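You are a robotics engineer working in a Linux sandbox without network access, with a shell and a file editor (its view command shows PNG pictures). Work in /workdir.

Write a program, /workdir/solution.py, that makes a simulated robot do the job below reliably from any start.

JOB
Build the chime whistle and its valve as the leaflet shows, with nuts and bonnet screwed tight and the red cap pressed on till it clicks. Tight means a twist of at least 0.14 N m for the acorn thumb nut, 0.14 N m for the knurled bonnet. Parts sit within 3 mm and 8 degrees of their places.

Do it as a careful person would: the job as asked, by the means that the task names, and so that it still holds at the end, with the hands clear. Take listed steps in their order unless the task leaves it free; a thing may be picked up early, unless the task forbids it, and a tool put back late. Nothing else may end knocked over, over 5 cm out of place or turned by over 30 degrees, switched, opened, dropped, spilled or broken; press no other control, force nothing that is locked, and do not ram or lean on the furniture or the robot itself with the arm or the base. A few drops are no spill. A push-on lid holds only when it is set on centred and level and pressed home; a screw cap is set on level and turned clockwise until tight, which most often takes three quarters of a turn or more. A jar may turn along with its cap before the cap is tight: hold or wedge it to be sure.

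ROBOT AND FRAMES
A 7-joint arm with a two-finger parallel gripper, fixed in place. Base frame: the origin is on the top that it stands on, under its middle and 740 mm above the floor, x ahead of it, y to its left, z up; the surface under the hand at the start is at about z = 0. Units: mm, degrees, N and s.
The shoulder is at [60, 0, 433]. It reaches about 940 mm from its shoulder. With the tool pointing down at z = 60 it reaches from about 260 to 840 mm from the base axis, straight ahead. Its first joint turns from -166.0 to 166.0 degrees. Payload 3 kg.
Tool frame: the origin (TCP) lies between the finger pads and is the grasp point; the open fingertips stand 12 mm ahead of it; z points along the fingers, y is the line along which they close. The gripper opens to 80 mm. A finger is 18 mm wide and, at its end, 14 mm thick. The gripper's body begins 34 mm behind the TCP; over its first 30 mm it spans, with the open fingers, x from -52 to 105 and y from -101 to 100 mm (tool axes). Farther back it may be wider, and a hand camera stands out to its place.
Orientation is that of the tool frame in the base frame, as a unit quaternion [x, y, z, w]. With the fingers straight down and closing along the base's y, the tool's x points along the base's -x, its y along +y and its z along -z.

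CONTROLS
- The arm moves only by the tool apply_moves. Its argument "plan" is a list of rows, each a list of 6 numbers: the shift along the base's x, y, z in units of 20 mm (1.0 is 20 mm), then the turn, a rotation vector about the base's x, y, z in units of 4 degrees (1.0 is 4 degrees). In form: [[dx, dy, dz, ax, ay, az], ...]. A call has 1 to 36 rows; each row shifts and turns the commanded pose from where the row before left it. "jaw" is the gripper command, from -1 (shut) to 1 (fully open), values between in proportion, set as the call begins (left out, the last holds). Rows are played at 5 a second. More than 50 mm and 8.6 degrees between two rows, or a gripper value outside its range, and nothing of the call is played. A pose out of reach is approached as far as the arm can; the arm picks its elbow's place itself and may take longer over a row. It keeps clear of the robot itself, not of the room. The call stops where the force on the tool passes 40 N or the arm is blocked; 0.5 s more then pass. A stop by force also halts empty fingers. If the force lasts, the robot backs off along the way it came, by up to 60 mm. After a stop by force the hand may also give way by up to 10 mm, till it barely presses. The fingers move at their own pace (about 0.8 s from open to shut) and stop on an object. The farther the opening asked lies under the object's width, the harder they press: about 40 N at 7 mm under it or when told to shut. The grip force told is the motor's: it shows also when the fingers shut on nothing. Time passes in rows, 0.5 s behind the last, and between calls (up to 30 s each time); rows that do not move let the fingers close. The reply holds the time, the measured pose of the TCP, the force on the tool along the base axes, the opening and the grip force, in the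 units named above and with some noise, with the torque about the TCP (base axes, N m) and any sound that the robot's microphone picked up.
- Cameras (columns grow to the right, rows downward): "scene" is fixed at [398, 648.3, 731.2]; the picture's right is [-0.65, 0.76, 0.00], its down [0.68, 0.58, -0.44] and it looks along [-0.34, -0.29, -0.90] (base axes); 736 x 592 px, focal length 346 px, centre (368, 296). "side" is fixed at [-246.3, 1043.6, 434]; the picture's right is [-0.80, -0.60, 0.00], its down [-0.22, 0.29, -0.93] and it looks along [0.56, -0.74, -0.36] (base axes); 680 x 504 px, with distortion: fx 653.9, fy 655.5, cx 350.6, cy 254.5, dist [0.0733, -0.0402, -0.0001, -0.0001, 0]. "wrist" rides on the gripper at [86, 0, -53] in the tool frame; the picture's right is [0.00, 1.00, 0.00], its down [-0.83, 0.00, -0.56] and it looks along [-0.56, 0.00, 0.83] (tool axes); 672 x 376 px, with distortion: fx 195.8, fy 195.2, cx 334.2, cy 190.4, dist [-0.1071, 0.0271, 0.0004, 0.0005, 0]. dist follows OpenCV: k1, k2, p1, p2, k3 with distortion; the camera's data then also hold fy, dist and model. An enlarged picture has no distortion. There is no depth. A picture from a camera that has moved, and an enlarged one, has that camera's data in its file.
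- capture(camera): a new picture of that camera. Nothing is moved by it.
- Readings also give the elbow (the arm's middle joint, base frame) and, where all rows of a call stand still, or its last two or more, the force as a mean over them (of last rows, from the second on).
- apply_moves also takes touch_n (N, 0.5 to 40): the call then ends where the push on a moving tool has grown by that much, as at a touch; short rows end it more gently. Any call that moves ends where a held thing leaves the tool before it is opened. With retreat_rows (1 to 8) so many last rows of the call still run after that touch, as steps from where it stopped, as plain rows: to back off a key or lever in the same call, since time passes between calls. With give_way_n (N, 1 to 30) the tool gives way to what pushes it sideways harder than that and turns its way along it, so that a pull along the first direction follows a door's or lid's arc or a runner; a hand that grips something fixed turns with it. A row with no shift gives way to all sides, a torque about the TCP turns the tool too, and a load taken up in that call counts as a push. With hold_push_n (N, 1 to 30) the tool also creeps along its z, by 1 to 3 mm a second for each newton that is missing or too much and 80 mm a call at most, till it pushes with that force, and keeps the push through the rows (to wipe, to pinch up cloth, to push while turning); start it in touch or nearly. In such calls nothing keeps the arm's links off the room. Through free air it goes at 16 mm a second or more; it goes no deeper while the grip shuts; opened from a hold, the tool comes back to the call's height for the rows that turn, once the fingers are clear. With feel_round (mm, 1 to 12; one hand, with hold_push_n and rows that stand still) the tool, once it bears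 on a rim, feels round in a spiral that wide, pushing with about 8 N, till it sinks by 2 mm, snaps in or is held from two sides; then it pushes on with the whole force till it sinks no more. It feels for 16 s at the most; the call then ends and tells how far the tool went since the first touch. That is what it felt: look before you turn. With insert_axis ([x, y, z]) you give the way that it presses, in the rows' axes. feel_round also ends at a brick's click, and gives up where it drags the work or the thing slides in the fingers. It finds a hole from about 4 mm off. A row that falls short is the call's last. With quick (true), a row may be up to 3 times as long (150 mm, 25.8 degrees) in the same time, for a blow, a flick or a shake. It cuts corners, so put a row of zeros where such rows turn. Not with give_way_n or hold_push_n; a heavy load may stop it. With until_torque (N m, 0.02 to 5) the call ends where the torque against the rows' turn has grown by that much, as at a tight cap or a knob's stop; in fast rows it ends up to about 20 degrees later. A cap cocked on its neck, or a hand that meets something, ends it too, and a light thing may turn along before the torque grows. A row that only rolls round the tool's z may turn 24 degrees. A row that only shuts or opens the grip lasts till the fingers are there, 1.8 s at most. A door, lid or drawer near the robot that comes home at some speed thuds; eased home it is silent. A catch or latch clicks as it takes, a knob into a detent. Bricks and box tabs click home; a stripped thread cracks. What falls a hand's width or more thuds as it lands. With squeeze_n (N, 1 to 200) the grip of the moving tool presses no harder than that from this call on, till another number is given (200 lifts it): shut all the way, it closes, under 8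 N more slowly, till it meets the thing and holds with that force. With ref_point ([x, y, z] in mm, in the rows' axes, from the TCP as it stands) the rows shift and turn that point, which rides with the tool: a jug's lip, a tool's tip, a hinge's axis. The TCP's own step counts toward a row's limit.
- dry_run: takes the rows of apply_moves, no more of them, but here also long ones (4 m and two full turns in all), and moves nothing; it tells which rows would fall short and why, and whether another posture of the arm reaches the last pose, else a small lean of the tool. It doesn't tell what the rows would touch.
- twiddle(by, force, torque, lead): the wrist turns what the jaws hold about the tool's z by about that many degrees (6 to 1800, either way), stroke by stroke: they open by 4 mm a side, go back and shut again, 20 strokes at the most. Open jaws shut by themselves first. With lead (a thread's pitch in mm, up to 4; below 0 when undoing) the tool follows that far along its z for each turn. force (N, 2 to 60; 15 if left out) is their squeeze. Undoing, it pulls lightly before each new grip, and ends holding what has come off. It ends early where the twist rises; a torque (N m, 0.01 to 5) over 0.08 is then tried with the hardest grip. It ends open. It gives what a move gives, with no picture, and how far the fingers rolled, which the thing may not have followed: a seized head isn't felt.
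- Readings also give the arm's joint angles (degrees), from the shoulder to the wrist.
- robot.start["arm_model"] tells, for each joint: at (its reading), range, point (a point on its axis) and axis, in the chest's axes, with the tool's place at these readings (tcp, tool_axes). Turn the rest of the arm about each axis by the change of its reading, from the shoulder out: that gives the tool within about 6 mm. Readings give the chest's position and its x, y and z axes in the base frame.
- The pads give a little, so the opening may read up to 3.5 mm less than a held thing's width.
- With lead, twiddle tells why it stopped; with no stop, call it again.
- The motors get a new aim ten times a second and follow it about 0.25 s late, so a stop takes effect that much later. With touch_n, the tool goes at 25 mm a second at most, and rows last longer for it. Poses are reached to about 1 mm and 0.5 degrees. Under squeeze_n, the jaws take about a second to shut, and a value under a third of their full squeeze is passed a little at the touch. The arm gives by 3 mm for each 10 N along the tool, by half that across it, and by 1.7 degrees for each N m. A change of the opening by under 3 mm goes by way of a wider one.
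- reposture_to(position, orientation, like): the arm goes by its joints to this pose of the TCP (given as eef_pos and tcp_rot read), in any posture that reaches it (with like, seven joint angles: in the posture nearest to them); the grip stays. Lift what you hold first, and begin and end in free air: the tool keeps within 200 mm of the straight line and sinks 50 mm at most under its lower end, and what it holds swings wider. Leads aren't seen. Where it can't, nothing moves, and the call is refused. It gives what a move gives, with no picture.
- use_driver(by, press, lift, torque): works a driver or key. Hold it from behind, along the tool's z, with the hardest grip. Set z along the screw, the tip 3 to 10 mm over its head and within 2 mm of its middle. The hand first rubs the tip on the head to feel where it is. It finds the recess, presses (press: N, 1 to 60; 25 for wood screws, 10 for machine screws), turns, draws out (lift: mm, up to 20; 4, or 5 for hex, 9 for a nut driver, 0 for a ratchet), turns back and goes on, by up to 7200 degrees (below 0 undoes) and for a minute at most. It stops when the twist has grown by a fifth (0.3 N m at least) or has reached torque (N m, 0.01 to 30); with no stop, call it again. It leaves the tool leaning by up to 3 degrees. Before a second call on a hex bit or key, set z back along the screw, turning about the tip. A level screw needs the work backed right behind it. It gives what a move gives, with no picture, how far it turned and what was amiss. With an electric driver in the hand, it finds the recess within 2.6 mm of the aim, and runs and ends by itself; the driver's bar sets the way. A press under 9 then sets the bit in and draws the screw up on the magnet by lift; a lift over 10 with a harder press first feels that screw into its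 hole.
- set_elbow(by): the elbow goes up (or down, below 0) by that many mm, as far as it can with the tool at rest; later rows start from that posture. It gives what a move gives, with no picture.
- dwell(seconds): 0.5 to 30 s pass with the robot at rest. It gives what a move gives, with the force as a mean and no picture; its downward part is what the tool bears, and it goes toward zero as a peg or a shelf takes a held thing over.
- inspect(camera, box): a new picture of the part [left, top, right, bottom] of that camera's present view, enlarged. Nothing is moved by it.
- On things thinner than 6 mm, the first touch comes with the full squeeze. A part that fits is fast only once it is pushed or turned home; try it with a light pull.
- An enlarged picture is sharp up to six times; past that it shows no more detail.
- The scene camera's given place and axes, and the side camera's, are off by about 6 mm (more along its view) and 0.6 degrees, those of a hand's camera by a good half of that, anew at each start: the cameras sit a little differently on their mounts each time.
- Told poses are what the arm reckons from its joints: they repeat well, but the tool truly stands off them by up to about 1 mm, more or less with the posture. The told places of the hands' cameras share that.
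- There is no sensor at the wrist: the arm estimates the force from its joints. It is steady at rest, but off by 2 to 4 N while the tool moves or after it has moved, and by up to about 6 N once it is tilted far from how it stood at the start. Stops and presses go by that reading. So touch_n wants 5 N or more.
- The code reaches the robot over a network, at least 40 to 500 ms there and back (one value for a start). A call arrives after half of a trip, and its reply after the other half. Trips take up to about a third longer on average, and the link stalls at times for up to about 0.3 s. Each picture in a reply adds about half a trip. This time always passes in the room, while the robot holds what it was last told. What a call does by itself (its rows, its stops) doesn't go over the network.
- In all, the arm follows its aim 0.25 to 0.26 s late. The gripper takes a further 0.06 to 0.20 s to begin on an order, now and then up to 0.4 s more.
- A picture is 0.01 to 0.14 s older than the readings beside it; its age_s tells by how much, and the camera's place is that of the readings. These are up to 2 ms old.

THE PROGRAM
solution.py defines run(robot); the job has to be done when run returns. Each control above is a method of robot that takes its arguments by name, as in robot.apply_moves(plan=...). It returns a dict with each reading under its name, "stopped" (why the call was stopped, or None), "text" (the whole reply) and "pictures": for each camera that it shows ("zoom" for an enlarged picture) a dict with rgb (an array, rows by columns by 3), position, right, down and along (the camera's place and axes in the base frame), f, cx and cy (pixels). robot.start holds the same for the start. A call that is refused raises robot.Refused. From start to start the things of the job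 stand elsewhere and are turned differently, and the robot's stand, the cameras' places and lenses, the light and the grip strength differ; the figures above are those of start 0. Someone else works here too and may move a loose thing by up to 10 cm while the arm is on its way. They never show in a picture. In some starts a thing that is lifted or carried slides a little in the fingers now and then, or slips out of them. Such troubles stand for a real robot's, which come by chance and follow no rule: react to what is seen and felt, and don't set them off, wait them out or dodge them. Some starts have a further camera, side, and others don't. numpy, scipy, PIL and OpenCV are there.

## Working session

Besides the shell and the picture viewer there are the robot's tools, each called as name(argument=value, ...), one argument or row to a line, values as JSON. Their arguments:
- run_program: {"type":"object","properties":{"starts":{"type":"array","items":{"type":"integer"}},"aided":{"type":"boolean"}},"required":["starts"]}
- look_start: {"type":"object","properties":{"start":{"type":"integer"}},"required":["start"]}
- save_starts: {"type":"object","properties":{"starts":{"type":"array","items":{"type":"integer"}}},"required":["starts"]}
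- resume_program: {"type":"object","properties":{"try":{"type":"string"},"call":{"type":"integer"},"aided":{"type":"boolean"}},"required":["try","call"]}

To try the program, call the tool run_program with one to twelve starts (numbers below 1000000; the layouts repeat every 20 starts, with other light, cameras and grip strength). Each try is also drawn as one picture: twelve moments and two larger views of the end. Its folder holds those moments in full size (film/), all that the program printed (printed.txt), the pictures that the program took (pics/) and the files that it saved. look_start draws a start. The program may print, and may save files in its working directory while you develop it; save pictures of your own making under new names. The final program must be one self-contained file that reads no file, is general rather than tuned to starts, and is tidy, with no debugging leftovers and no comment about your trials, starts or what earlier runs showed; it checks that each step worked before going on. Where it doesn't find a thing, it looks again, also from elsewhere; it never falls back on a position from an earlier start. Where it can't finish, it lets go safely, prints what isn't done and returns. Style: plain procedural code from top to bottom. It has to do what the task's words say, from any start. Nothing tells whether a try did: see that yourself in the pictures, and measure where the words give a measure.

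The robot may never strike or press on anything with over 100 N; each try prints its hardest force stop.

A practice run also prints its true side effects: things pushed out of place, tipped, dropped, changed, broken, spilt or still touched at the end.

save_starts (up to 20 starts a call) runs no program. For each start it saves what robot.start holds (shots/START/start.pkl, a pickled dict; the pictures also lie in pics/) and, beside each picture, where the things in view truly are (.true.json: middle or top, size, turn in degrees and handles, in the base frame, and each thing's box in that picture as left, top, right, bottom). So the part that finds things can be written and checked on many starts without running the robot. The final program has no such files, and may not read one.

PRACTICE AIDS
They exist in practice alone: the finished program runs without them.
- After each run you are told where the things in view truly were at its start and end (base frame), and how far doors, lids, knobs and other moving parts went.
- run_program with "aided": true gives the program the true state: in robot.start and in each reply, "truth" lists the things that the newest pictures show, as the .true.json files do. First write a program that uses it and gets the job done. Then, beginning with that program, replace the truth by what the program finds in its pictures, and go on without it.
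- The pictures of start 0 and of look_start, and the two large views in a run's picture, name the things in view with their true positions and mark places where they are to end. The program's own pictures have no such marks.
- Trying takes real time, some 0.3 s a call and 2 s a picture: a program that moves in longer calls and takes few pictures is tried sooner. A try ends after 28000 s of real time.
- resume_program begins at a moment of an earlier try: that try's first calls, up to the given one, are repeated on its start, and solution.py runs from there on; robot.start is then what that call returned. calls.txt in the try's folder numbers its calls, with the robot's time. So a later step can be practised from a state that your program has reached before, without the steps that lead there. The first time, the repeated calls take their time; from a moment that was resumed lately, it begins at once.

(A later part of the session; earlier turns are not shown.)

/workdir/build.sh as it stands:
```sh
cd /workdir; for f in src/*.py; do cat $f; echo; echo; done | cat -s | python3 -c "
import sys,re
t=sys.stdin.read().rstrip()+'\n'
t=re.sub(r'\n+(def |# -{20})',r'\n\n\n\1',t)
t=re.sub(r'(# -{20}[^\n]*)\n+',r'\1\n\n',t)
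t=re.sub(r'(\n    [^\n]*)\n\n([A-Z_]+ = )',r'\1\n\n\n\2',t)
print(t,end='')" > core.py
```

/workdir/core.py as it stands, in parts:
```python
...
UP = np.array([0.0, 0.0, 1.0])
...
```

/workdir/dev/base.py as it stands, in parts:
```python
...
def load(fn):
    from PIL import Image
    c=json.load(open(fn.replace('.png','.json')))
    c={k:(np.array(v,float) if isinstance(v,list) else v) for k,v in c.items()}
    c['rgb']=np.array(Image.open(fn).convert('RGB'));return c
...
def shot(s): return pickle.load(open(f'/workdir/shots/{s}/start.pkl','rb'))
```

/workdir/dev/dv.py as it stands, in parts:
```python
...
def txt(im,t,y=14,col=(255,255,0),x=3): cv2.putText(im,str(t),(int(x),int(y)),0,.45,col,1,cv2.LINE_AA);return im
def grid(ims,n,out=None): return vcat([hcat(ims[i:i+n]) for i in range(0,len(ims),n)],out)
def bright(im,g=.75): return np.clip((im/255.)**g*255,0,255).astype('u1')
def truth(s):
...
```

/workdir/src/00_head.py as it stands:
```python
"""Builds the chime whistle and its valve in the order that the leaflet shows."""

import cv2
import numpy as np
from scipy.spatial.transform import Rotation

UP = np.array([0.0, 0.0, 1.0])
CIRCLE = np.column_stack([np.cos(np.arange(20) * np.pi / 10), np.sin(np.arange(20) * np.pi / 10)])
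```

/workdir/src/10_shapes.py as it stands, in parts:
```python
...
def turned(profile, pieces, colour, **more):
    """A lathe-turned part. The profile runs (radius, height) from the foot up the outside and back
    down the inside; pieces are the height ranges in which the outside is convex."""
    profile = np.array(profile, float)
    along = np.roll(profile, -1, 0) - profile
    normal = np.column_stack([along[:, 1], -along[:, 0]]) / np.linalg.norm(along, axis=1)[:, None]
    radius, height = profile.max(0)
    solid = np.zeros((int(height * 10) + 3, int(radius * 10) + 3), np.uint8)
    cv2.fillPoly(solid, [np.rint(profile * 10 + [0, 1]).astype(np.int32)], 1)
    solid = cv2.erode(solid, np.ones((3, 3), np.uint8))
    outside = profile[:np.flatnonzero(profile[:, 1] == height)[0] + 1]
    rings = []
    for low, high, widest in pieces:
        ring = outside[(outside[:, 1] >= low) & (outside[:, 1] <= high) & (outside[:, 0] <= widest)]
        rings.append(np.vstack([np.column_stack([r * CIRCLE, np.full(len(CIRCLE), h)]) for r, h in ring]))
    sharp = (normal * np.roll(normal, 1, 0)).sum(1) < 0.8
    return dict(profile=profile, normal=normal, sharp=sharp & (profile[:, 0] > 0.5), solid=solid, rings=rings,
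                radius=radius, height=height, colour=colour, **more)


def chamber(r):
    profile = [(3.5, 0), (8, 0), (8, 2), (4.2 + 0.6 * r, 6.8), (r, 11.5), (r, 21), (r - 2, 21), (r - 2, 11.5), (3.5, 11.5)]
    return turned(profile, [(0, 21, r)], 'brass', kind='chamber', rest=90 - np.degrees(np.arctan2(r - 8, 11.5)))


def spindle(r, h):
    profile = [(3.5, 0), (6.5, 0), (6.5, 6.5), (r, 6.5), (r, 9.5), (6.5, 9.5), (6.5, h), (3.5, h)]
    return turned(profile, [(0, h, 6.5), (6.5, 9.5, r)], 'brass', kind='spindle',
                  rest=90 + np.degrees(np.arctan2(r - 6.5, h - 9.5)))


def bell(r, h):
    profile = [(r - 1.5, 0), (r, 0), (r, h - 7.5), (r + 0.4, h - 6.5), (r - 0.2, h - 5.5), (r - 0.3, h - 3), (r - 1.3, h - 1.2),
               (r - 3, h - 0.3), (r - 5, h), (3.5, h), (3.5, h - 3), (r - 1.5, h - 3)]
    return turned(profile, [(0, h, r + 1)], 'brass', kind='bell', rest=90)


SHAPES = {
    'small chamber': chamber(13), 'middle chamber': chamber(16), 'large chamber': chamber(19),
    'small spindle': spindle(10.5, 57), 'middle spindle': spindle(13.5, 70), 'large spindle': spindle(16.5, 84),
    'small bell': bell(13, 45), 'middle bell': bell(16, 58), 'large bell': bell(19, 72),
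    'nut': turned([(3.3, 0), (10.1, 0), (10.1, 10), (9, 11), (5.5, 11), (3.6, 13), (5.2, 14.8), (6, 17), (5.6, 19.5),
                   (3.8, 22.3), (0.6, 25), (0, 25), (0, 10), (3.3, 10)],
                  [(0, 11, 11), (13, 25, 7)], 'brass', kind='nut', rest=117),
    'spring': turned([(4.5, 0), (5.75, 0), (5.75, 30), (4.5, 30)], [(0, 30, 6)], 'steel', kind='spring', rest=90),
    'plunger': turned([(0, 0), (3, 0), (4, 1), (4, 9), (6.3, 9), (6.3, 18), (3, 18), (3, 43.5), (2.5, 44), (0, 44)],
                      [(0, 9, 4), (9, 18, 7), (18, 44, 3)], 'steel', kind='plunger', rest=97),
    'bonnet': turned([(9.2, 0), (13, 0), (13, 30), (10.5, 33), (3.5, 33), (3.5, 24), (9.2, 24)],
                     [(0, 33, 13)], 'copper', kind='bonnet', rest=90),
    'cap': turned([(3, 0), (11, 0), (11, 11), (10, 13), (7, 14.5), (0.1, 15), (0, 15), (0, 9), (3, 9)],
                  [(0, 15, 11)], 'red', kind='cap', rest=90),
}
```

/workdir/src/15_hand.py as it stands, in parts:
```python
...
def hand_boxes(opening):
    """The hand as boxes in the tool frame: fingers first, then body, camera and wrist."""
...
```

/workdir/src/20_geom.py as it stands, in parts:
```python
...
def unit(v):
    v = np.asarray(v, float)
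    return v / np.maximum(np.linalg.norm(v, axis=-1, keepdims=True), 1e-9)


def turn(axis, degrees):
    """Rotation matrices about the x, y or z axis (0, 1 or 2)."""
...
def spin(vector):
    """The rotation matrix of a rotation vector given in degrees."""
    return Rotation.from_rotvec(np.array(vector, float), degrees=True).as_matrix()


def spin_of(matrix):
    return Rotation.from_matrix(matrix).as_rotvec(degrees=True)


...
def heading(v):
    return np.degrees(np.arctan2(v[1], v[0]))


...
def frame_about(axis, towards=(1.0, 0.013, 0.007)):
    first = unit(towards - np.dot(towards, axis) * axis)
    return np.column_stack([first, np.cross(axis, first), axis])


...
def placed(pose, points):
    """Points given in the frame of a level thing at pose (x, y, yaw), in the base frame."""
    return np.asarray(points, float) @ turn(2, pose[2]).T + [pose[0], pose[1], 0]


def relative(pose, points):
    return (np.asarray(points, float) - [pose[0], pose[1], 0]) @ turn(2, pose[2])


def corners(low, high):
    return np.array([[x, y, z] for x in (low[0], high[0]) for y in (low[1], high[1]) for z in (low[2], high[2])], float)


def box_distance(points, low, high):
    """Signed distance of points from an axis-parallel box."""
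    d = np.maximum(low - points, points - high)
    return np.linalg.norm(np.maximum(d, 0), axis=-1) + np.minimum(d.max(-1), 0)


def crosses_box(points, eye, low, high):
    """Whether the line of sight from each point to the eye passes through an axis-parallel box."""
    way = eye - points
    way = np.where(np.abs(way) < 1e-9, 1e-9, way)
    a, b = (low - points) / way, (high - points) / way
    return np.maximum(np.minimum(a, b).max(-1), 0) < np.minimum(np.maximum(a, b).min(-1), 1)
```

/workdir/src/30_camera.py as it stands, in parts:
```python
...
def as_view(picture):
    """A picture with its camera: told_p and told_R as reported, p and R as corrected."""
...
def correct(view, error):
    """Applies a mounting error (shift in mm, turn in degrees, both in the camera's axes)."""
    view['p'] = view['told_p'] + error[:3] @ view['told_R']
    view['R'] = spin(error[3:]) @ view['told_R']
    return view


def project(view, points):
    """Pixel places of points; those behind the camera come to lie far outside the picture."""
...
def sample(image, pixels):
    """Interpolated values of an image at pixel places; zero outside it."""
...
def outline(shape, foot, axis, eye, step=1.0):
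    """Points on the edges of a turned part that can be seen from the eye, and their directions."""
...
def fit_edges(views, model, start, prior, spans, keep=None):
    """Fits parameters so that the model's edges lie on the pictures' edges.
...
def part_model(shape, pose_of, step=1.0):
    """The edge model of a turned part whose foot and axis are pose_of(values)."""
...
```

View /tmp/a.png

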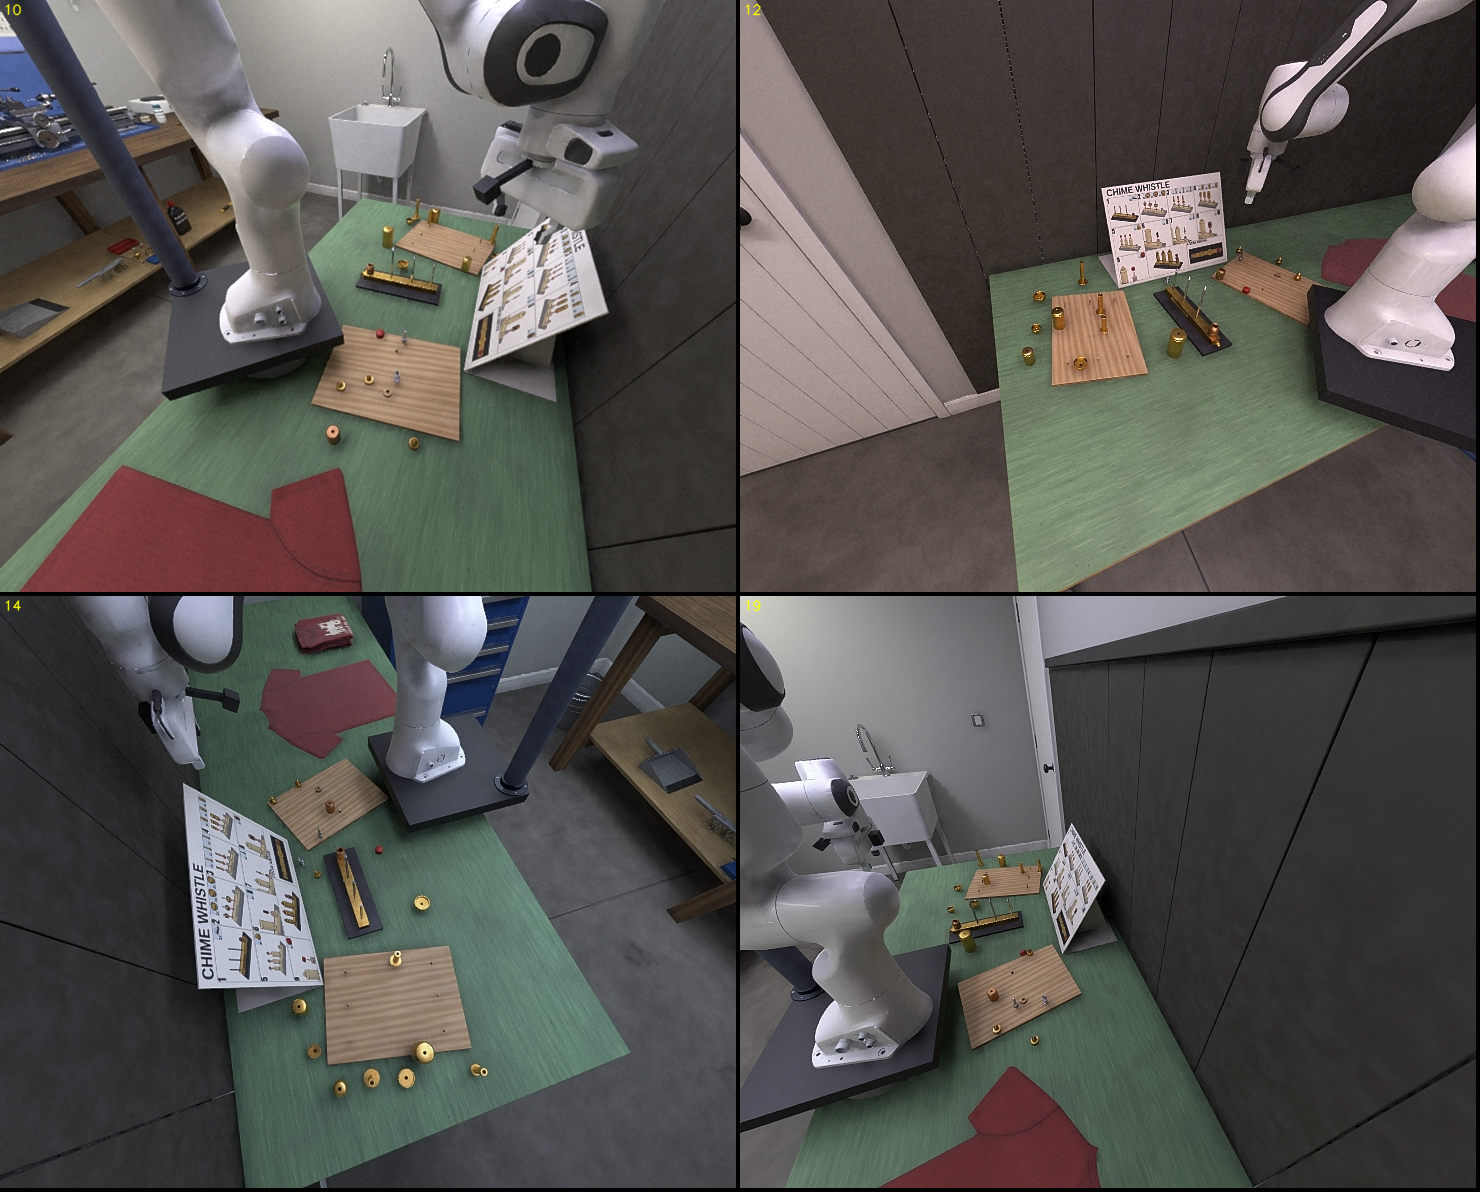

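```bash
cd /workdir; cat > src/12_fixtures.py <<'E'
SIZES = ('small', 'middle', 'large')
STUDS = {'small': (-92.0, 0, 113.0), 'middle': (-36.0, 0, 126.4), 'large': (26.0, 0, 140.0)}
VALVE = np.array([92.0, 0, 66.0])
PLATE = np.array([(-124.5, -44.6, 0), (124.5, 44.6, 11.7)])
BAR = np.array([(-111.8, -13.2, 11.7), (109.3, 13.2, 31.8)])
FITTINGS = [(turned([(0, 0), (3, 0), (3, z - 34), (1.6, z - 32), (0, z - 32)], [(0, z, 3)], 'steel'), np.array([x, 0, 32.0]))
            for x, _, z in STUDS.values()]
FITTINGS.append((turned([(0, 0), (12, 0), (12, 24.5), (9, 24.5), (9, 32), (8, 34), (6.7, 34), (6.7, 8), (0, 8)],
                        [(0, 24.5, 12), (24.5, 34, 9)], 'copper'), VALVE - 34 * UP))
STAND = np.array([(-220, -135, 55), (155, 225, 102)], float)
E
cat > src/40_arm.py <<'E'
# ---------------------------------------------------------------- the arm and the room around it

SHOULDER = np.array([60.0, 0.0, 433.0])
LIMITS = np.array([[-163, 163], [-98, 98], [-163, 163], [8, 173], [-163, 163], [-32, 178], [-207, 117]], float)
LINKS = [(0, 0, 0), (0, 0, -90), (0, 316, 90), (82.5, 0, 90), (-82.5, 384, -90), (0, 0, 90), (88, 0, 90)]
FLANGE = 207.0
ARM_BALLS = np.array([(2, 0, 0, -70, 65), (2, 82, 40, 0, 65), (3, 0, 0, 40, 65), (4, 0, 0, -240, 62), (4, 0, 35, -165, 55),
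                      (4, 0, 80, -85, 42), (4, 0, 70, 0, 62), (5, 0, 0, 0, 58), (5, 88, 35, 0, 56), (5, 88, -25, 0, 52)])


def forward(joints):
    """Origins and axes of the seven links and of the tool, for rows of joint readings."""
    angles = np.asarray(joints, float) * [1, 1, 1, -1, 1, -1, 1] + [0, 0, 0, 0, 0, 180, 180]
    p = np.broadcast_to(SHOULDER, angles.shape[:-1] + (3,))
    R = np.broadcast_to(np.eye(3), angles.shape[:-1] + (3, 3))
    points, frames = [], []
    for k, (a, d, twist) in enumerate(LINKS):
        p = p + a * R[..., 0]
        R = R @ turn(0, twist) @ turn(2, angles[..., k])
        p = p + d * R[..., 2]
        points.append(p)
        frames.append(R)
    return np.stack(points + [p + FLANGE * R[..., 2]], -2), np.stack(frames + [R], -3)


def inverse(p, R, last=np.arange(-206.0, 117.0, 2.0)):
    """All postures that reach a tool pose, one family for each angle of the last joint."""
    R6 = R @ turn(2, -(last + 180)) @ turn(0, -90)
    wrist = p - FLANGE * R[:, 2] - 88 * R6[..., 0]
    back = np.einsum('nji,nj->ni', R6, SHOULDER - wrist)
    upper, lower = np.hypot(316, 82.5), np.hypot(384, 82.5)
    with np.errstate(invalid='ignore'):
        inner = np.arccos((upper ** 2 + lower ** 2 - (back ** 2).sum(1)) / (2 * upper * lower))
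        q4 = inner - np.arctan2(82.5, 316) - np.arctan2(82.5, 384) - np.pi
        across = 82.5 - 82.5 * np.cos(q4) - 316 * np.sin(q4)
        along = -384 + 82.5 * np.sin(q4) - 316 * np.cos(q4)
        spread = np.arccos(along / np.hypot(back[:, 0], back[:, 1]))
    found = []
    for side in (1, -1):
        q6 = np.arctan2(back[:, 0], back[:, 1]) + side * spread
        R5 = R6 @ turn(2, -np.degrees(q6)) @ turn(0, -90)
        local = np.einsum('nji,nj->ni', R5, SHOULDER - wrist)
        q5 = np.arctan2(-local[:, 1] * np.sign(across), local[:, 0] * np.sign(across))
        R3 = R5 @ turn(2, -np.degrees(q5)) @ turn(0, 90) @ turn(2, -np.degrees(q4)) @ turn(0, -90)
        for flip in (1, -1):
            q1 = np.arctan2(flip * R3[:, 1, 2], flip * R3[:, 0, 2])
            q2 = flip * np.arccos(np.clip(R3[:, 2, 2], -1, 1))
            q3 = np.arctan2(flip * R3[:, 2, 1], -flip * R3[:, 2, 0])
            q = np.degrees(np.stack([q1, q2, q3, -q4, q5, np.pi - q6], 1))
            found.append(np.column_stack([(q + 180) % 360 - 180, last]))
    found = np.vstack(found)
    return found[np.all((found > LIMITS[:, 0]) & (found < LIMITS[:, 1]), 1)]
E
python3 - <<'E'
import sys; sys.path.insert(0,'/workdir/dev')
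from dv import *
for s in (0,5,13):
    L=pickle.load(open(f'/workdir/runs/005_start{s}/log.pkl','rb'))
    grid([bright(p['rgb']) for p in L if p['tag']=='wide'],2,f'/tmp/w{s}.png')
E
```

```text
(no output)
```

View /tmp/w13.png

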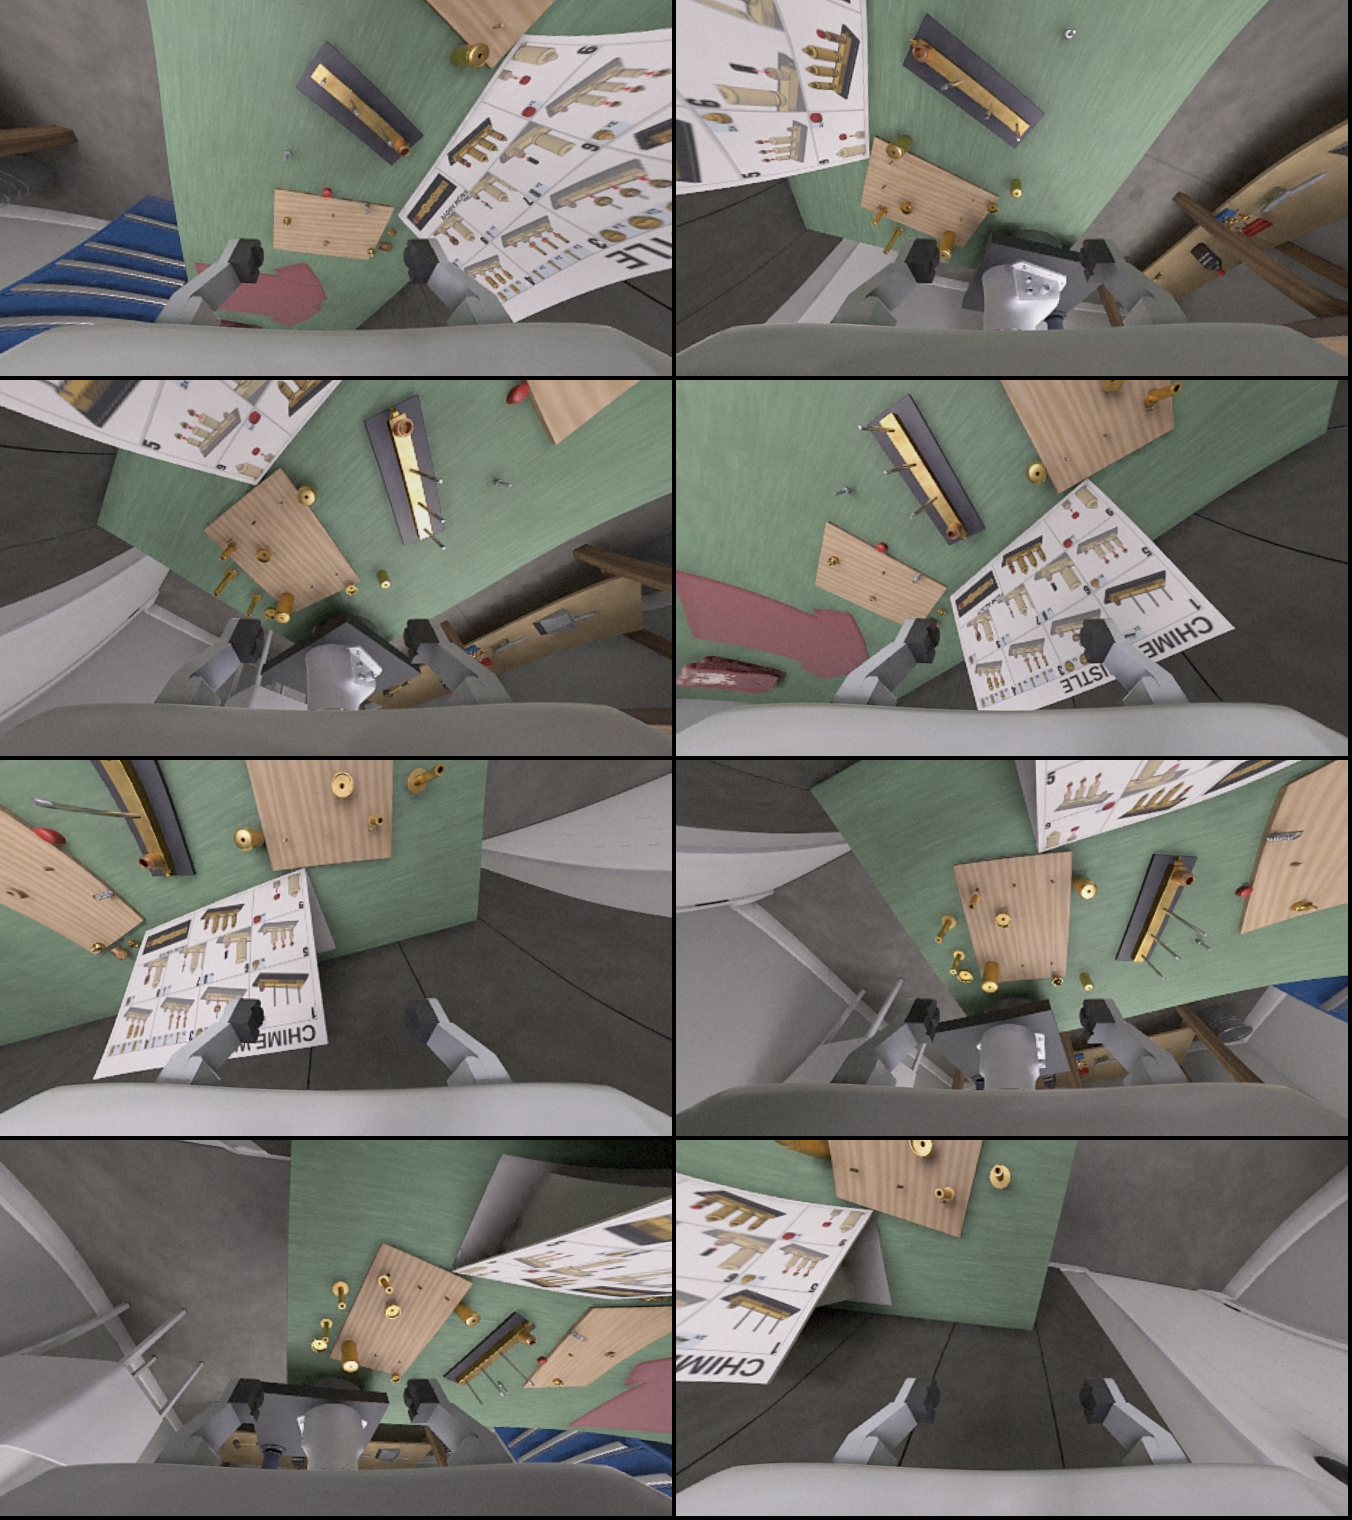

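```bash
cd /workdir; python3 - <<'E'
import sys; sys.path.insert(0,'dev')
from dv import *
ims=[]
for s in range(20):
    st=shot(s);T=truth(s);m=[t for t in T if t['name']=='manifold'][0]
    az=[heading(t['centre']-[60,0,0]) for t in T]; mc=m['centre']
    print(s,np.round(st['eef_pos']),np.round(st['joint angles']),'saz',round(heading(np.array(st['eef_pos'])-[60,0,0])),'m',mc[:2],m['yaw'],'maz',round(heading(mc-[60,0,0])),'az',round(min(az)),round(max(az)),'dmax',round(max(np.linalg.norm((t['centre']-mc)[:2]) for t in T)),len(T))
    v=as_view(st['pictures']['scene'])
    X,Y=np.meshgrid(np.arange(-400,1000,5.),np.arange(1000,-1000,-5.))
    im=sample(v['rgb'],project(v,np.dstack([X,Y,0*X]))).copy()
    cv2.circle(im,(92,200),4,(255,0,0),-1)
    for t in T: cv2.circle(im,(int((t['centre'][0]+400)/5),int((1000-t['centre'][1])/5)),2,(0,255,255),-1)
    ims.append(txt(bright(im),s))
grid(ims,5,'/tmp/a.png')
E
```

```text
0 [115. 458. 258.] [ 82.   3.   1. 145.  -0.  32.  83.] saz 83 m [354. 301.] -83.0 maz 46 az -39 84 dmax 456 16
1 [ 437. -267.  291.] [-35.  -2.  -0. 144.  -0.  38. -35.] saz -35 m [384. -93.] -134.0 maz -16 az -86 29 dmax 465 16
2 [ 389. -229.  251.] [-34.  -5.  -1. 156.  -0.  29. -35.] saz -35 m [411.  48.] -42.0 maz 8 az -66 37 dmax 457 16
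3 [279. 305. 341.] [ 53. -23.   1. 157.   1.  46.  54.] saz 54 m [309. 364.] 1.0 maz 56 az -19 82 dmax 445 16
4 [ 474. -106.  316.] [ 15. -12. -30. 149.  -9.  41.  -8.] saz -14 m [395. -38.] -28.0 maz -6 az -69 37 dmax 514 16
5 [542. 105. 281.] [ 12.   4.   0. 138.  -0.  38.  12.] saz 12 m [ 405. -308.] -180.0 maz -42 az -108 -11 dmax 455 16
6 [327. 358. 290.] [ 50.  -4.   3. 147.   0.  37.  53.] saz 53 m [370. 204.] -82.0 maz 33 az -60 76 dmax 483 16
7 [462.   6. 294.] [  0. -11.   0. 154.   0.  37.   1.] saz 1 m [ 300. -330.] 180.0 maz -54 az -126 -14 dmax 435 16
8 [502. 235. 300.] [ 28.   3.   0. 136.   0.  41.  28.] saz 28 m [283. 354.] 17.0 maz 58 az -7 85 dmax 442 16
9 [ 513. -198.  306.] [-22.   2.  -1. 137.   0.  41. -24.] saz -24 m [440.  -7.] 58.0 maz -1 az -89 32 dmax 456 16
10 [ 439. -207.  346.] [ 13. -17. -42. 146. -15.  48. -17.] saz -29 m [383.  56.] 139.0 maz 10 az -88 35 dmax 463 16
11 [514.  12. 335.] [  0.  -8.   1. 143.   0.  45.   1.] saz 2 m [358. -75.] -134.0 maz -14 az -96 37 dmax 464 16
12 [ 363. -254.  268.] [-38.  -8.  -2. 156.  -0.  32. -40.] saz -40 m [424.  34.] 137.0 maz 5 az -74 29 dmax 470 16
13 [ 339. -276.  280.] [-45. -11.   0. 157.   0.  34. -45.] saz -45 m [ 263. -400.] -19.0 maz -63 az -81 18 dmax 458 16
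14 [554.  64. 322.] [  7.   0.   1. 136.   0.  44.   7.] saz 7 m [330. 300.] -90.0 maz 48 az -17 79 dmax 483 16
15 [436. 154. 302.] [ 20. -12.   2. 154.   1.  38.  22.] saz 22 m [419.   1.] 45.0 maz 0 az -74 32 dmax 460 16
16 [485. -12. 297.] [  6.  -8.  -8. 150.  -2.  38.  -0.] saz -2 m [423.  34.] -59.0 maz 5 az -72 39 dmax 453 16
17 [105. 438. 252.] [ 83.   1.   1. 149.   0.  31.  84.] saz 84 m [190. 379.] 5.0 maz 71 az -5 83 dmax 436 16
18 [ 490. -208.  268.] [-24.   4.  -2. 142.   0.  35. -26.] saz -26 m [516.  49.] -135.0 maz 6 az -49 38 dmax 394 16
19 [-30. 459. 291.] [ 84.  -1.  17. 143.   0.  38. 101.] saz 101 m [237. 364.] -180.0 maz 64 az -21 85 dmax 483 16
```

View /tmp/a.png

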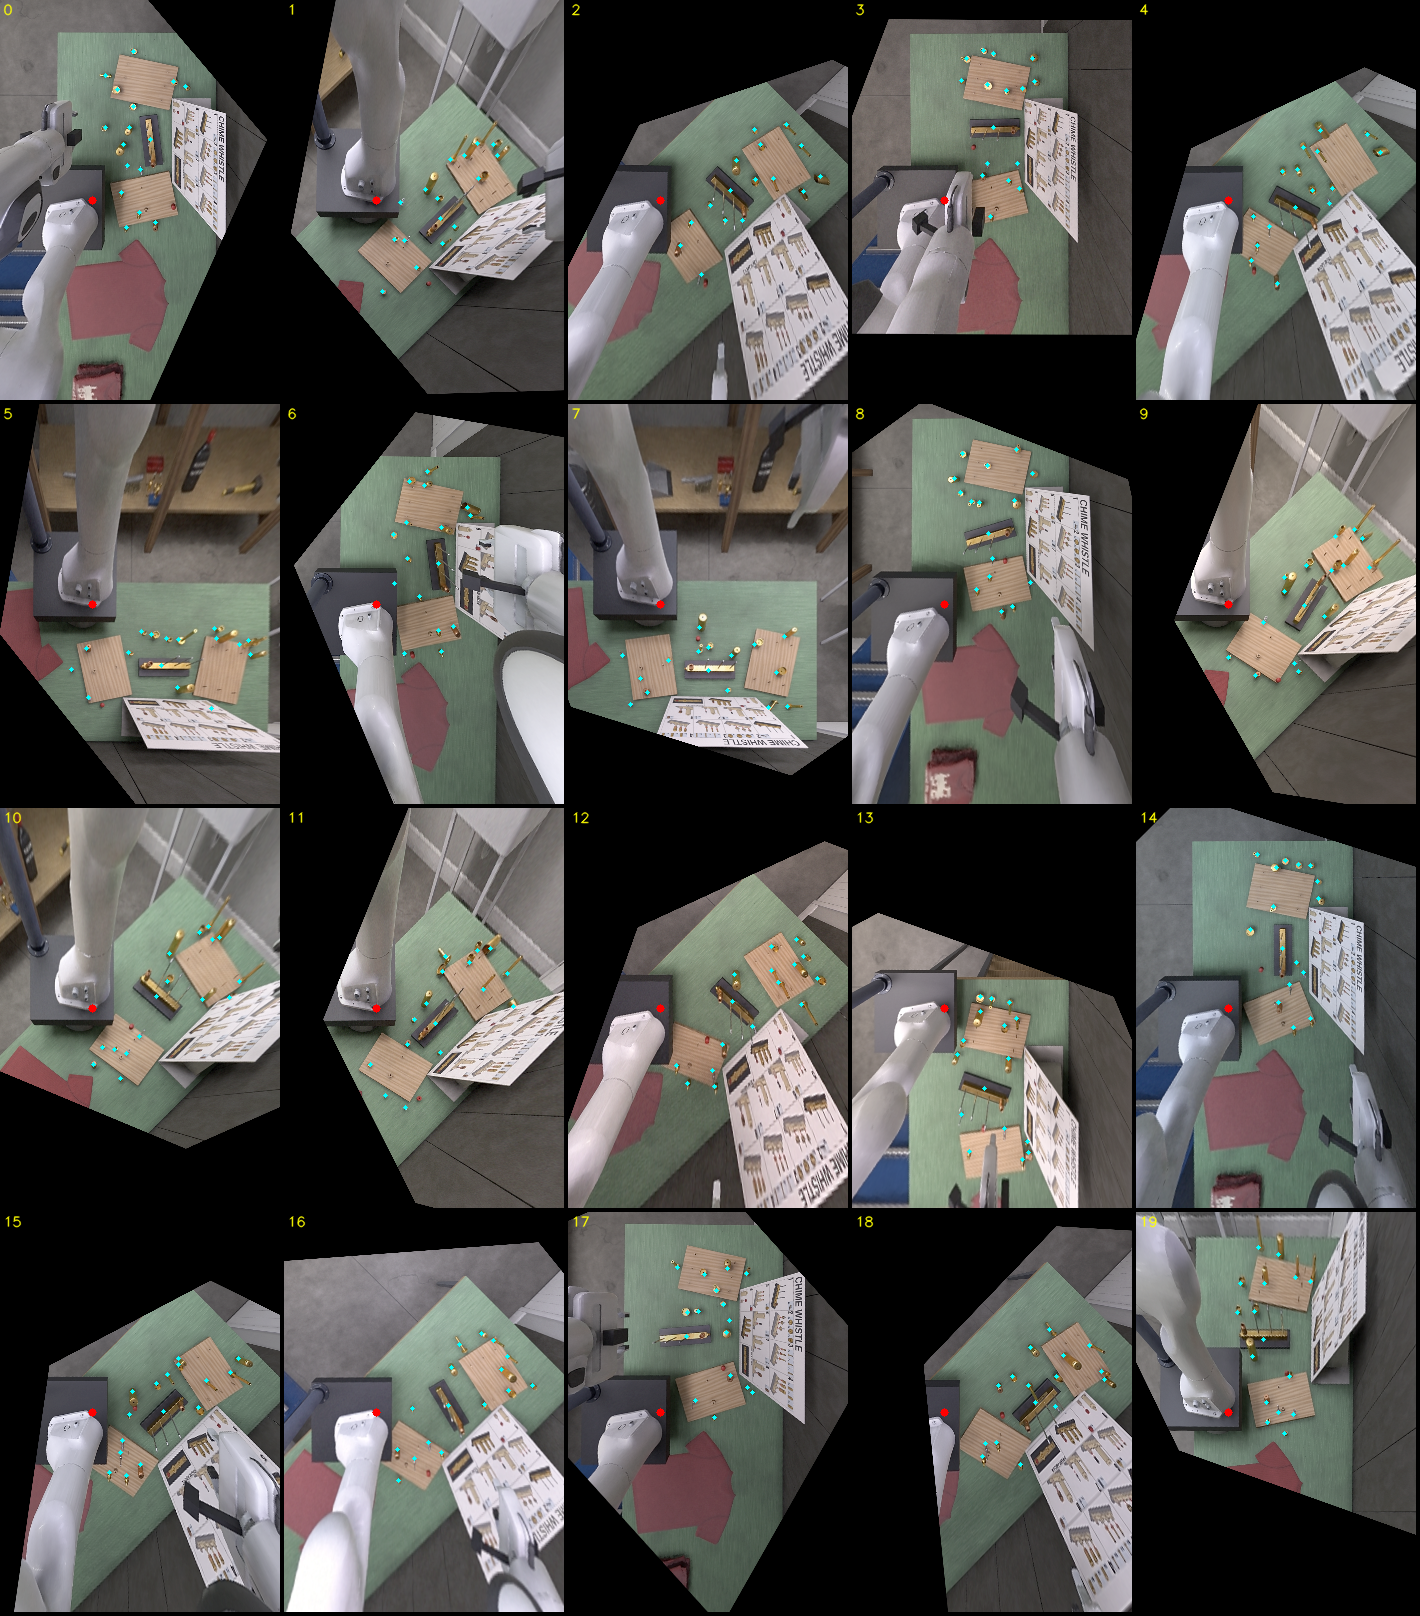

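```bash
cd /workdir; python3 - <<'E'
s=open('src/10_shapes.py').read()
s=s.replace('''    sharp = (normal * np.roll(normal, 1, 0)).sum(1) < 0.8
    return dict(profile=profile, normal=normal, sharp=sharp & (profile[:, 0] > 0.5), solid=solid, rings=rings,
''','''    sharp = (normal * np.roll(normal, 1, 0)).sum(1) < 0.8
    skin = [a + (b - a) * share for a, b in zip(outside, outside[1:])
            for share in np.linspace(0, 1, int(np.linalg.norm(b - a) / 6) + 1, endpoint=False)] + [outside[-1]]
    skin = np.array([(r * x, r * y, h) for r, h in skin for x, y in CIRCLE[::1 if r > 7 else 2]])
    return dict(profile=profile, normal=normal, sharp=sharp & (profile[:, 0] > 0.5), solid=solid, rings=rings, skin=skin,
''')
s=s.replace("(4.2 + 0.6 * r, 6.8), (r, 11.5), (r, 21), (r - 2, 21), (r - 2, 11.5), (3.5, 11.5)]","(4 + 0.52 * r, 6.6), (r, 11.5), (r, 21), (r - 2, 21), (r - 2, 12), (3.5, 12)]")
s=s.replace("kind='chamber', rest","kind='chamber', width=2 * r, grips=(16.5,),\n                  rest")
s=s.replace("kind='spindle',\n","kind='spindle', width=13, grips=(h - 12, h - 24),\n")
s=s.replace("kind='bell', rest=90","kind='bell', width=2 * r, grips=(h - 15, h - 24), rest=90")
s=s.replace("kind='nut', ","kind='nut', width=20.2, grips=(6,), ").replace("kind='spring', ","kind='spring', width=11.5, grips=(24,), ").replace("kind='plunger', ","kind='plunger', width=6, grips=(33,), ").replace("kind='bonnet', ","kind='bonnet', width=26, grips=(25,), ").replace("kind='cap', ","kind='cap', width=22, grips=(7,), ")
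open('src/10_shapes.py','w').write(s)
E
cat > src/42_room.py <<'E'
def surface(part):
    """Points on the outside of a part, in the frame that its foot and axis are given in."""
    return part['foot'] + SHAPES[part['name']]['skin'] @ frame_about(part['axis']).T


def middle(part):
    return part['foot'] + part['axis'] * SHAPES[part['name']]['height'] / 2


def room_of(cell, without=None):
    """What the robot must keep off: big things as blocks, small things as points."""
    blocks = [(np.zeros(3), np.eye(3), np.array([(-3000, -3000, -500), (3000, 3000, 0.3)])), (np.zeros(3), np.eye(3), STAND)]
    points = [np.zeros((0, 3))] + [surface(part) for part in cell['loose'] if part is not without]
    if cell['leaflet'] is not None:
        origin, R = placed(cell['leaflet'], np.zeros(3)), turn(2, cell['leaflet'][2])
        blocks.append((origin, R @ turn(1, LEAFLET_LEAN), np.array([(-6, -LEAFLET[0] - 6, 0), (60, LEAFLET[0] + 6, LEAFLET[1] + 8)])))
        blocks.append((origin, R, np.array([(WALL - 12, -3000, 0), (3000, 3000, 3000)])))
    for board in cell['boards']:
        blocks.append((placed(board['pose'], np.zeros(3)), turn(2, board['pose'][2]), board['box']))
        points += [np.array([(x, y, z) for x, y in board['pegs'] for z in (15, 21, 27, 33)]).reshape(-1, 3)]
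    if cell['manifold'] is not None:
        pose = cell['manifold']
        blocks += [(placed(pose, np.zeros(3)), turn(2, pose[2]), box) for box in (PLATE, BAR + [(0, 0, 0), (17, 0, 0)])]
        points += [placed(pose, foot + shape['skin']) for shape, foot in FITTINGS]
        points += [placed(pose, surface(part)) for part in cell['built']]
    return [np.array(column, float) for column in zip(*blocks)], np.vstack(points)


def block_distance(room, points):
    origins, frames, boxes = room[0]
    return box_distance((points - origins[:, None]) @ frames, boxes[:, :1], boxes[:, 1:]).min(0)


@lru_cache(maxsize=None)
def hand_model(opening):
    """The hand's boxes, with a margin on all but the fingers, and points along their edges."""
    boxes = hand_boxes(opening)
    boxes[6:] += [[-1.5], [1.5]]
    points = [box_edges(low, high, step=6 if k < 6 else 22)[0] for k, (low, high) in enumerate(boxes)]
    return boxes, np.vstack(points + [corners(low, high) for low, high in boxes])


def hand_clearance(room, p, R, opening):
    boxes, skin = hand_model(int(np.ceil(opening)))
    skin = p + skin @ R.T
    column = np.maximum(np.hypot(*(skin - SHOULDER)[:, :2].T) - 85, skin[:, 2] - 520).min()
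    near = (room[1] - p) @ R
    near = near[np.all((near > [-95, -125, -280]) & (near < [135, 125, 35]), 1)]
    return min(block_distance(room, skin).min(), column, box_distance(near[:, None], boxes[:, 0], boxes[:, 1]).min(initial=25))


def arm_clearance(room, postures):
    """How far the arm above the hand stays from the room, for rows of joint readings."""
    origins, frames = forward(postures)
    link = ARM_BALLS[:, 0]
    balls = origins[:, link] + np.einsum('nbij,bj->nbi', frames[:, link], ARM_BALLS[:, 1:4])
    gap = block_distance(room, balls.reshape(-1, 3)).reshape(balls.shape[:2])
    gap[:, 6:] = np.minimum(gap, np.maximum(np.linalg.norm((balls - SHOULDER)[..., :2], axis=2) - 85, balls[..., 2] - 520))[:, 6:]
    low = balls[..., 2] < 260
    if low.any() and len(room[1]):
        gap[low] = np.minimum(gap[low], np.linalg.norm(balls[low][:, None] - room[1][::7], axis=2).min(1))
    return (gap - ARM_BALLS[:, 4]).min(1) - 8


def strain(postures):
    """How awkward postures are: twisted, near a joint's stop or nearly stretched out."""
    slack = np.minimum(postures - LIMITS[:, 0], LIMITS[:, 1] - postures)
    return (np.abs(postures[:, 2]) / 40 + np.abs(postures[:, 4]) / 100 + ((np.maximum(10 - slack, 0) / 6) ** 2).sum(1)
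            + (np.maximum(48 - postures[:, 3], 0) / 7) ** 2 + np.maximum(np.abs(postures[:, 0]) - 115, 0) / 10)


def posture_for(room, p, R, near=None, weight=0.002):
    """The easiest posture for a tool pose that keeps the arm clear, and its cost; or None."""
    postures = inverse(p, R)
    cost = strain(postures) + (0 if near is None else weight * np.abs(postures - near).sum(1))
    order = np.argsort(cost)
    for batch in (order[:1], order[1:60:3]):
        if len(batch):
            clear = batch[arm_clearance(room, postures[batch]) > 0]
            if len(clear):
                return postures[clear[0]], cost[clear[0]]
    return None
E
cat > src/50_motion.py <<'E'
# ---------------------------------------------------------------- moving and looking

class Trouble(Exception):
    """A step did not go as planned."""


def note(cell, reply):
    cell['p'], cell['R'] = np.array(reply['eef_pos'], float), Rotation.from_quat(reply['tcp_rot']).as_matrix()
    cell['joints'], cell['opening'] = np.array(reply['joint angles'], float), reply['opening']


def send(cell, control, **arguments):
    reply = getattr(cell['robot'], control)(**arguments)
    if 'eef_pos' in reply:
        note(cell, reply)
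    return reply


def slide(cell, p, R=None, speed=120.0, rest=1, **options):
    """Moves the tool along a straight line, at about speed mm/s, and lets it come to rest."""
    shift = p - cell['p']
    twist = np.zeros(3) if R is None else spin_of(R @ cell['R'].T)
    count = int(np.clip(np.ceil(max(np.linalg.norm(shift) * 5 / speed, np.linalg.norm(twist) / 8)), 1, 36 - rest))
    row = np.concatenate([shift / 20, twist / 4]) / count
    return send(cell, 'apply_moves', plan=[row.tolist()] * count + [[0.0] * 6] * rest, **options)


def go(cell, p, R=None, speed=120.0, **options):
    """A straight move through free air that has to arrive."""
    reply = slide(cell, p, R, speed, **options)
    if reply['stopped'] or np.linalg.norm(cell['p'] - p) > 3:
        raise Trouble(f"a move fell short ({reply['stopped']})")


def set_jaws(cell, opening, **options):
    return send(cell, 'apply_moves', plan=[[0.0] * 6], jaw=float(np.clip(opening / 40 - 1, -1, 1)), **options)


def carried(cell, p, R):
    return np.zeros((0, 3)) if cell['held'] is None else p + surface(cell['held']) @ R.T


def lowest(cell, p, R):
    """The height of the lowest point of the hand and of what it holds."""
    return np.vstack([p + hand_model(80)[1] @ R.T, carried(cell, p, R)])[:, 2].min()


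def sweep_is_clear(cell, room, first, last, margin):
    postures = np.linspace(first, last, int(np.abs(last - first).max() / 5) + 3)
    if arm_clearance(room, postures).min() < 0:
        return False
    origins, frames = forward(postures)
    for p, R in zip(origins[:, -1], frames[:, -1]):
        load = carried(cell, p, R)[::5]
        if hand_clearance(room, p, R, cell['opening']) < margin or lowest(cell, p, R) < 100:
            return False
        if len(load) and min(block_distance(room, load).min(), cdist(load, room[1][::3]).min(initial=99)) < margin:
            return False
    return True


def raised(cell, room, p, R, posture, height):
    """A pose from which nothing of the hand hangs below height, reached from p on a free line."""
    rise = height - lowest(cell, p, R)
    if rise < 10:
        return p, posture
    outward = unit((p - SHOULDER) * [1, 1, 0])
    for drift in (0, 0.4, -0.4, 0.9, -0.9):
        top = p + rise * (UP + drift * outward)
        found = posture_for(room, top, R, posture, 0.03)
        if found and found[1] < 12 and all(hand_clearance(room, q, R, cell['opening']) > 0 for q in np.linspace(p, top, 6)[1:]):
            return top, found[0]
    return None


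def swing(cell, posture):
    """Goes to a posture by the joints, in stretches that stay close to the way that was checked."""
    first = cell['joints']
    count = int(np.ceil(np.max(np.abs(posture - first) / [65, 50, 70, 50, 90, 70, 200])))
    for step in np.linspace(first, posture, count + 1)[1:]:
        origins, frames = forward(step)
        try:
            reply = send(cell, 'reposture_to', position=origins[-1].tolist(), like=step.tolist(),
                         orientation=Rotation.from_matrix(frames[-1]).as_quat().tolist())
        except cell['robot'].Refused as refusal:
            raise Trouble(f'the arm cannot go there ({refusal})')
        if reply['stopped']:
            raise Trouble(f"the arm was stopped ({reply['stopped']})")


def travel(cell, p, R, posture):
    """Goes up, across above everything, and down to a pose in free air."""
    room = room_of(cell)
    for height in (120, 185, 260, 330):
        start, end = raised(cell, room, cell['p'], cell['R'], cell['joints'], height), raised(cell, room, p, R, posture, height)
        if start is None or end is None:
            continue
        between = (start[1] + end[1]) / 2
        for stops in ([end[1]], [np.array([between[0], -15, 0, 135, 0, 60, between[6]]), end[1]]):
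            if all(sweep_is_clear(cell, room, a, b, 14) for a, b in zip([start[1]] + stops, stops)):
                if np.linalg.norm(start[0] - cell['p']) > 5:
                    slide(cell, start[0], speed=160, rest=0)
                for stop in stops:
                    swing(cell, stop)
                return go(cell, p, R, speed=160, rest=2)
    raise Trouble('no free way there')


def camera_at(cell, p, R):
    """The wrist camera as it would stand with the tool at a pose."""
    offset, axes = cell['mount']
    return correct(dict(cell['lens'], told_p=p + R @ offset, told_R=axes @ R.T, tool=(p, R, cell['opening'])), cell['error'])


def photograph(cell, box=None):
    if box is None:
        view = as_view(send(cell, 'capture', camera='wrist')['pictures']['wrist'])
    else:
        view = as_view(send(cell, 'inspect', camera='wrist', box=[int(round(v)) for v in box])['pictures']['zoom'])
    offset, axes = cell['mount']
    R = view['told_R'].T @ axes
    view['tool'] = (view['told_p'] - R @ offset, R, cell['opening'])
    return correct(view, cell['error'])


def look_at(cell, points, pad):
    """An enlarged picture from the wrist of the points and pad mm around them."""
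    pixels = project(camera_at(cell, cell['p'], cell['R']), (points[:, None] + pad * np.vstack([np.eye(3), -np.eye(3)])).reshape(-1, 3))
    size = np.array(cell['lens']['rgb'].shape[1::-1])
    low = np.clip(pixels.min(0), 0, size - 40)
    return photograph(cell, [*low, *np.clip(pixels.max(0), low + 40, size)])
E
cat > src/35_models.py <<'E'
def manifold_edges(cell, eye):
    """The edges of the manifold and of what is built on it that can be seen from the eye, in its own frame."""
    things = FITTINGS + [(SHAPES[part['name']], part['foot']) for part in cell['built']]
    edges = [box_edges(low, high, 4, eye) for low, high in (PLATE, BAR)]
    edges = [(points[points[:, 2] > box[0, 2]], ways[points[:, 2] > box[0, 2]]) for (points, ways), box in zip(edges, (PLATE, BAR))]
    edges += [outline(shape, foot, UP, eye, 1.2) for shape, foot in things]
    points, tangents = (np.vstack(column) for column in zip(*edges))
    owner = np.repeat(np.arange(len(edges)), [len(edge[0]) for edge in edges]) - 2
    hidden = crosses_box(points, eye, BAR[0] + 0.5, BAR[1] - 0.5)
    for k, (shape, foot) in enumerate(things):
        hidden |= (owner != k) & behind_part(shape, foot, UP, points, eye)
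    return points[~hidden], tangents[~hidden]


def fit_manifold(cell, views, pose, prior, spans, keep=None):
    """Fits the manifold's x, y, yaw and z and the six figures of the camera's mounting error."""
    def model(view, values):
        correct(view, values[4:])
        points, tangents = manifold_edges(cell, relative(values, view['p']) - values[3] * UP)

        def reproject(other):
            return project(correct(dict(view), other[4:]), placed(other, points) + other[3] * UP)
        return placed(values, points) + values[3] * UP, tangents @ turn(2, values[2]).T, reproject
    return fit_edges(views, model, np.concatenate([pose[:3], [0], cell['error']]), prior, spans, keep)


def fit_part(views, part, prior, spans, frame=None, keep=None):
    """Fits a part's middle (three figures, along frame) and the turn of its axis about frame's axes."""
    shape, centre = SHAPES[part['name']], middle(part)
    frame = np.eye(3) if frame is None else frame

    def pose_of(values):
        axis = spin(frame @ values[3:]) @ part['axis']
        return centre + frame @ values[:3] - axis * shape['height'] / 2, axis
    values, support, _ = fit_edges(views, part_model(shape, pose_of), np.zeros(6), prior, spans, keep)
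    foot, axis = pose_of(values)
    return dict(part, foot=foot, axis=axis), support
E
python3 - <<'E'
s=open('/workdir/src/20_geom.py').read()
s+='''

def box_edges(low, high, step, eye=None):
    """Points along a box's edges and their directions; with an eye, only those that it can see."""
    points, tangents = [np.zeros((0, 3))], [np.zeros((0, 3))]
    for k in range(3):
        i, j = (k + 1) % 3, (k + 2) % 3
        count = max(1, int((high[k] - low[k]) / step))
        for a, b in ((low, low), (low, high), (high, low), (high, high)):
            if eye is None or any(eye[n] < low[n] if side is low else eye[n] > high[n] for n, side in ((i, a), (j, b))):
                line = np.zeros((count, 3))
                line[:, k], line[:, i], line[:, j] = low[k] + (np.arange(count) + 0.5) / count * (high[k] - low[k]), a[i], b[j]
                points.append(line)
                tangents.append(np.tile(np.eye(3)[k], (count, 1)))
    return np.vstack(points), np.vstack(tangents)


def behind_part(shape, foot, axis, points, eye):
    """Whether a turned part, taken as a stack of cylinders, hides points from the eye."""
    frame = frame_about(axis)
    start, way = (points - foot) @ frame, (eye - points) @ frame
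    way[:, 2] += 1e-6
    nearest = -(start[:, :2] * way[:, :2]).sum(1) / np.maximum((way[:, :2] ** 2).sum(1), 1e-9)
    hidden = np.zeros(len(points), bool)
    for ring in shape['rings']:
        ends = np.sort((np.array([[ring[:, 2].min()], [ring[:, 2].max()]]) - start[:, 2]) / way[:, 2], 0).clip(0, 1)
        closest = start[:, :2] + np.clip(nearest, *ends)[:, None] * way[:, :2]
        hidden |= (ends[1] > ends[0]) & (np.linalg.norm(closest, axis=1) < ring[:, 0].max() + 0.3)
    return hidden
'''
open('/workdir/src/20_geom.py','w').write(s)
s=open('/workdir/src/00_head.py').read()
s=s.replace("import cv2\n","from functools import lru_cache\n\nimport cv2\n").replace("from scipy.spatial.transform","from scipy.spatial.distance import cdist\nfrom scipy.spatial.transform")
open('/workdir/src/00_head.py','w').write(s)
s=open('/workdir/src/12_fixtures.py').read()
s+="LEAFLET = (205.0, 306.0)\nLEAFLET_LEAN = 27.0\nWALL = 220.0\n"
open('/workdir/src/12_fixtures.py','w').write(s)
s=open('/workdir/src/40_arm.py').read()
s=s.replace("52)])","52)])\n")
open('/workdir/src/40_arm.py','w').write(s)
E
sh build.sh; python3 -c "import core"
```

```text
(no output)
```

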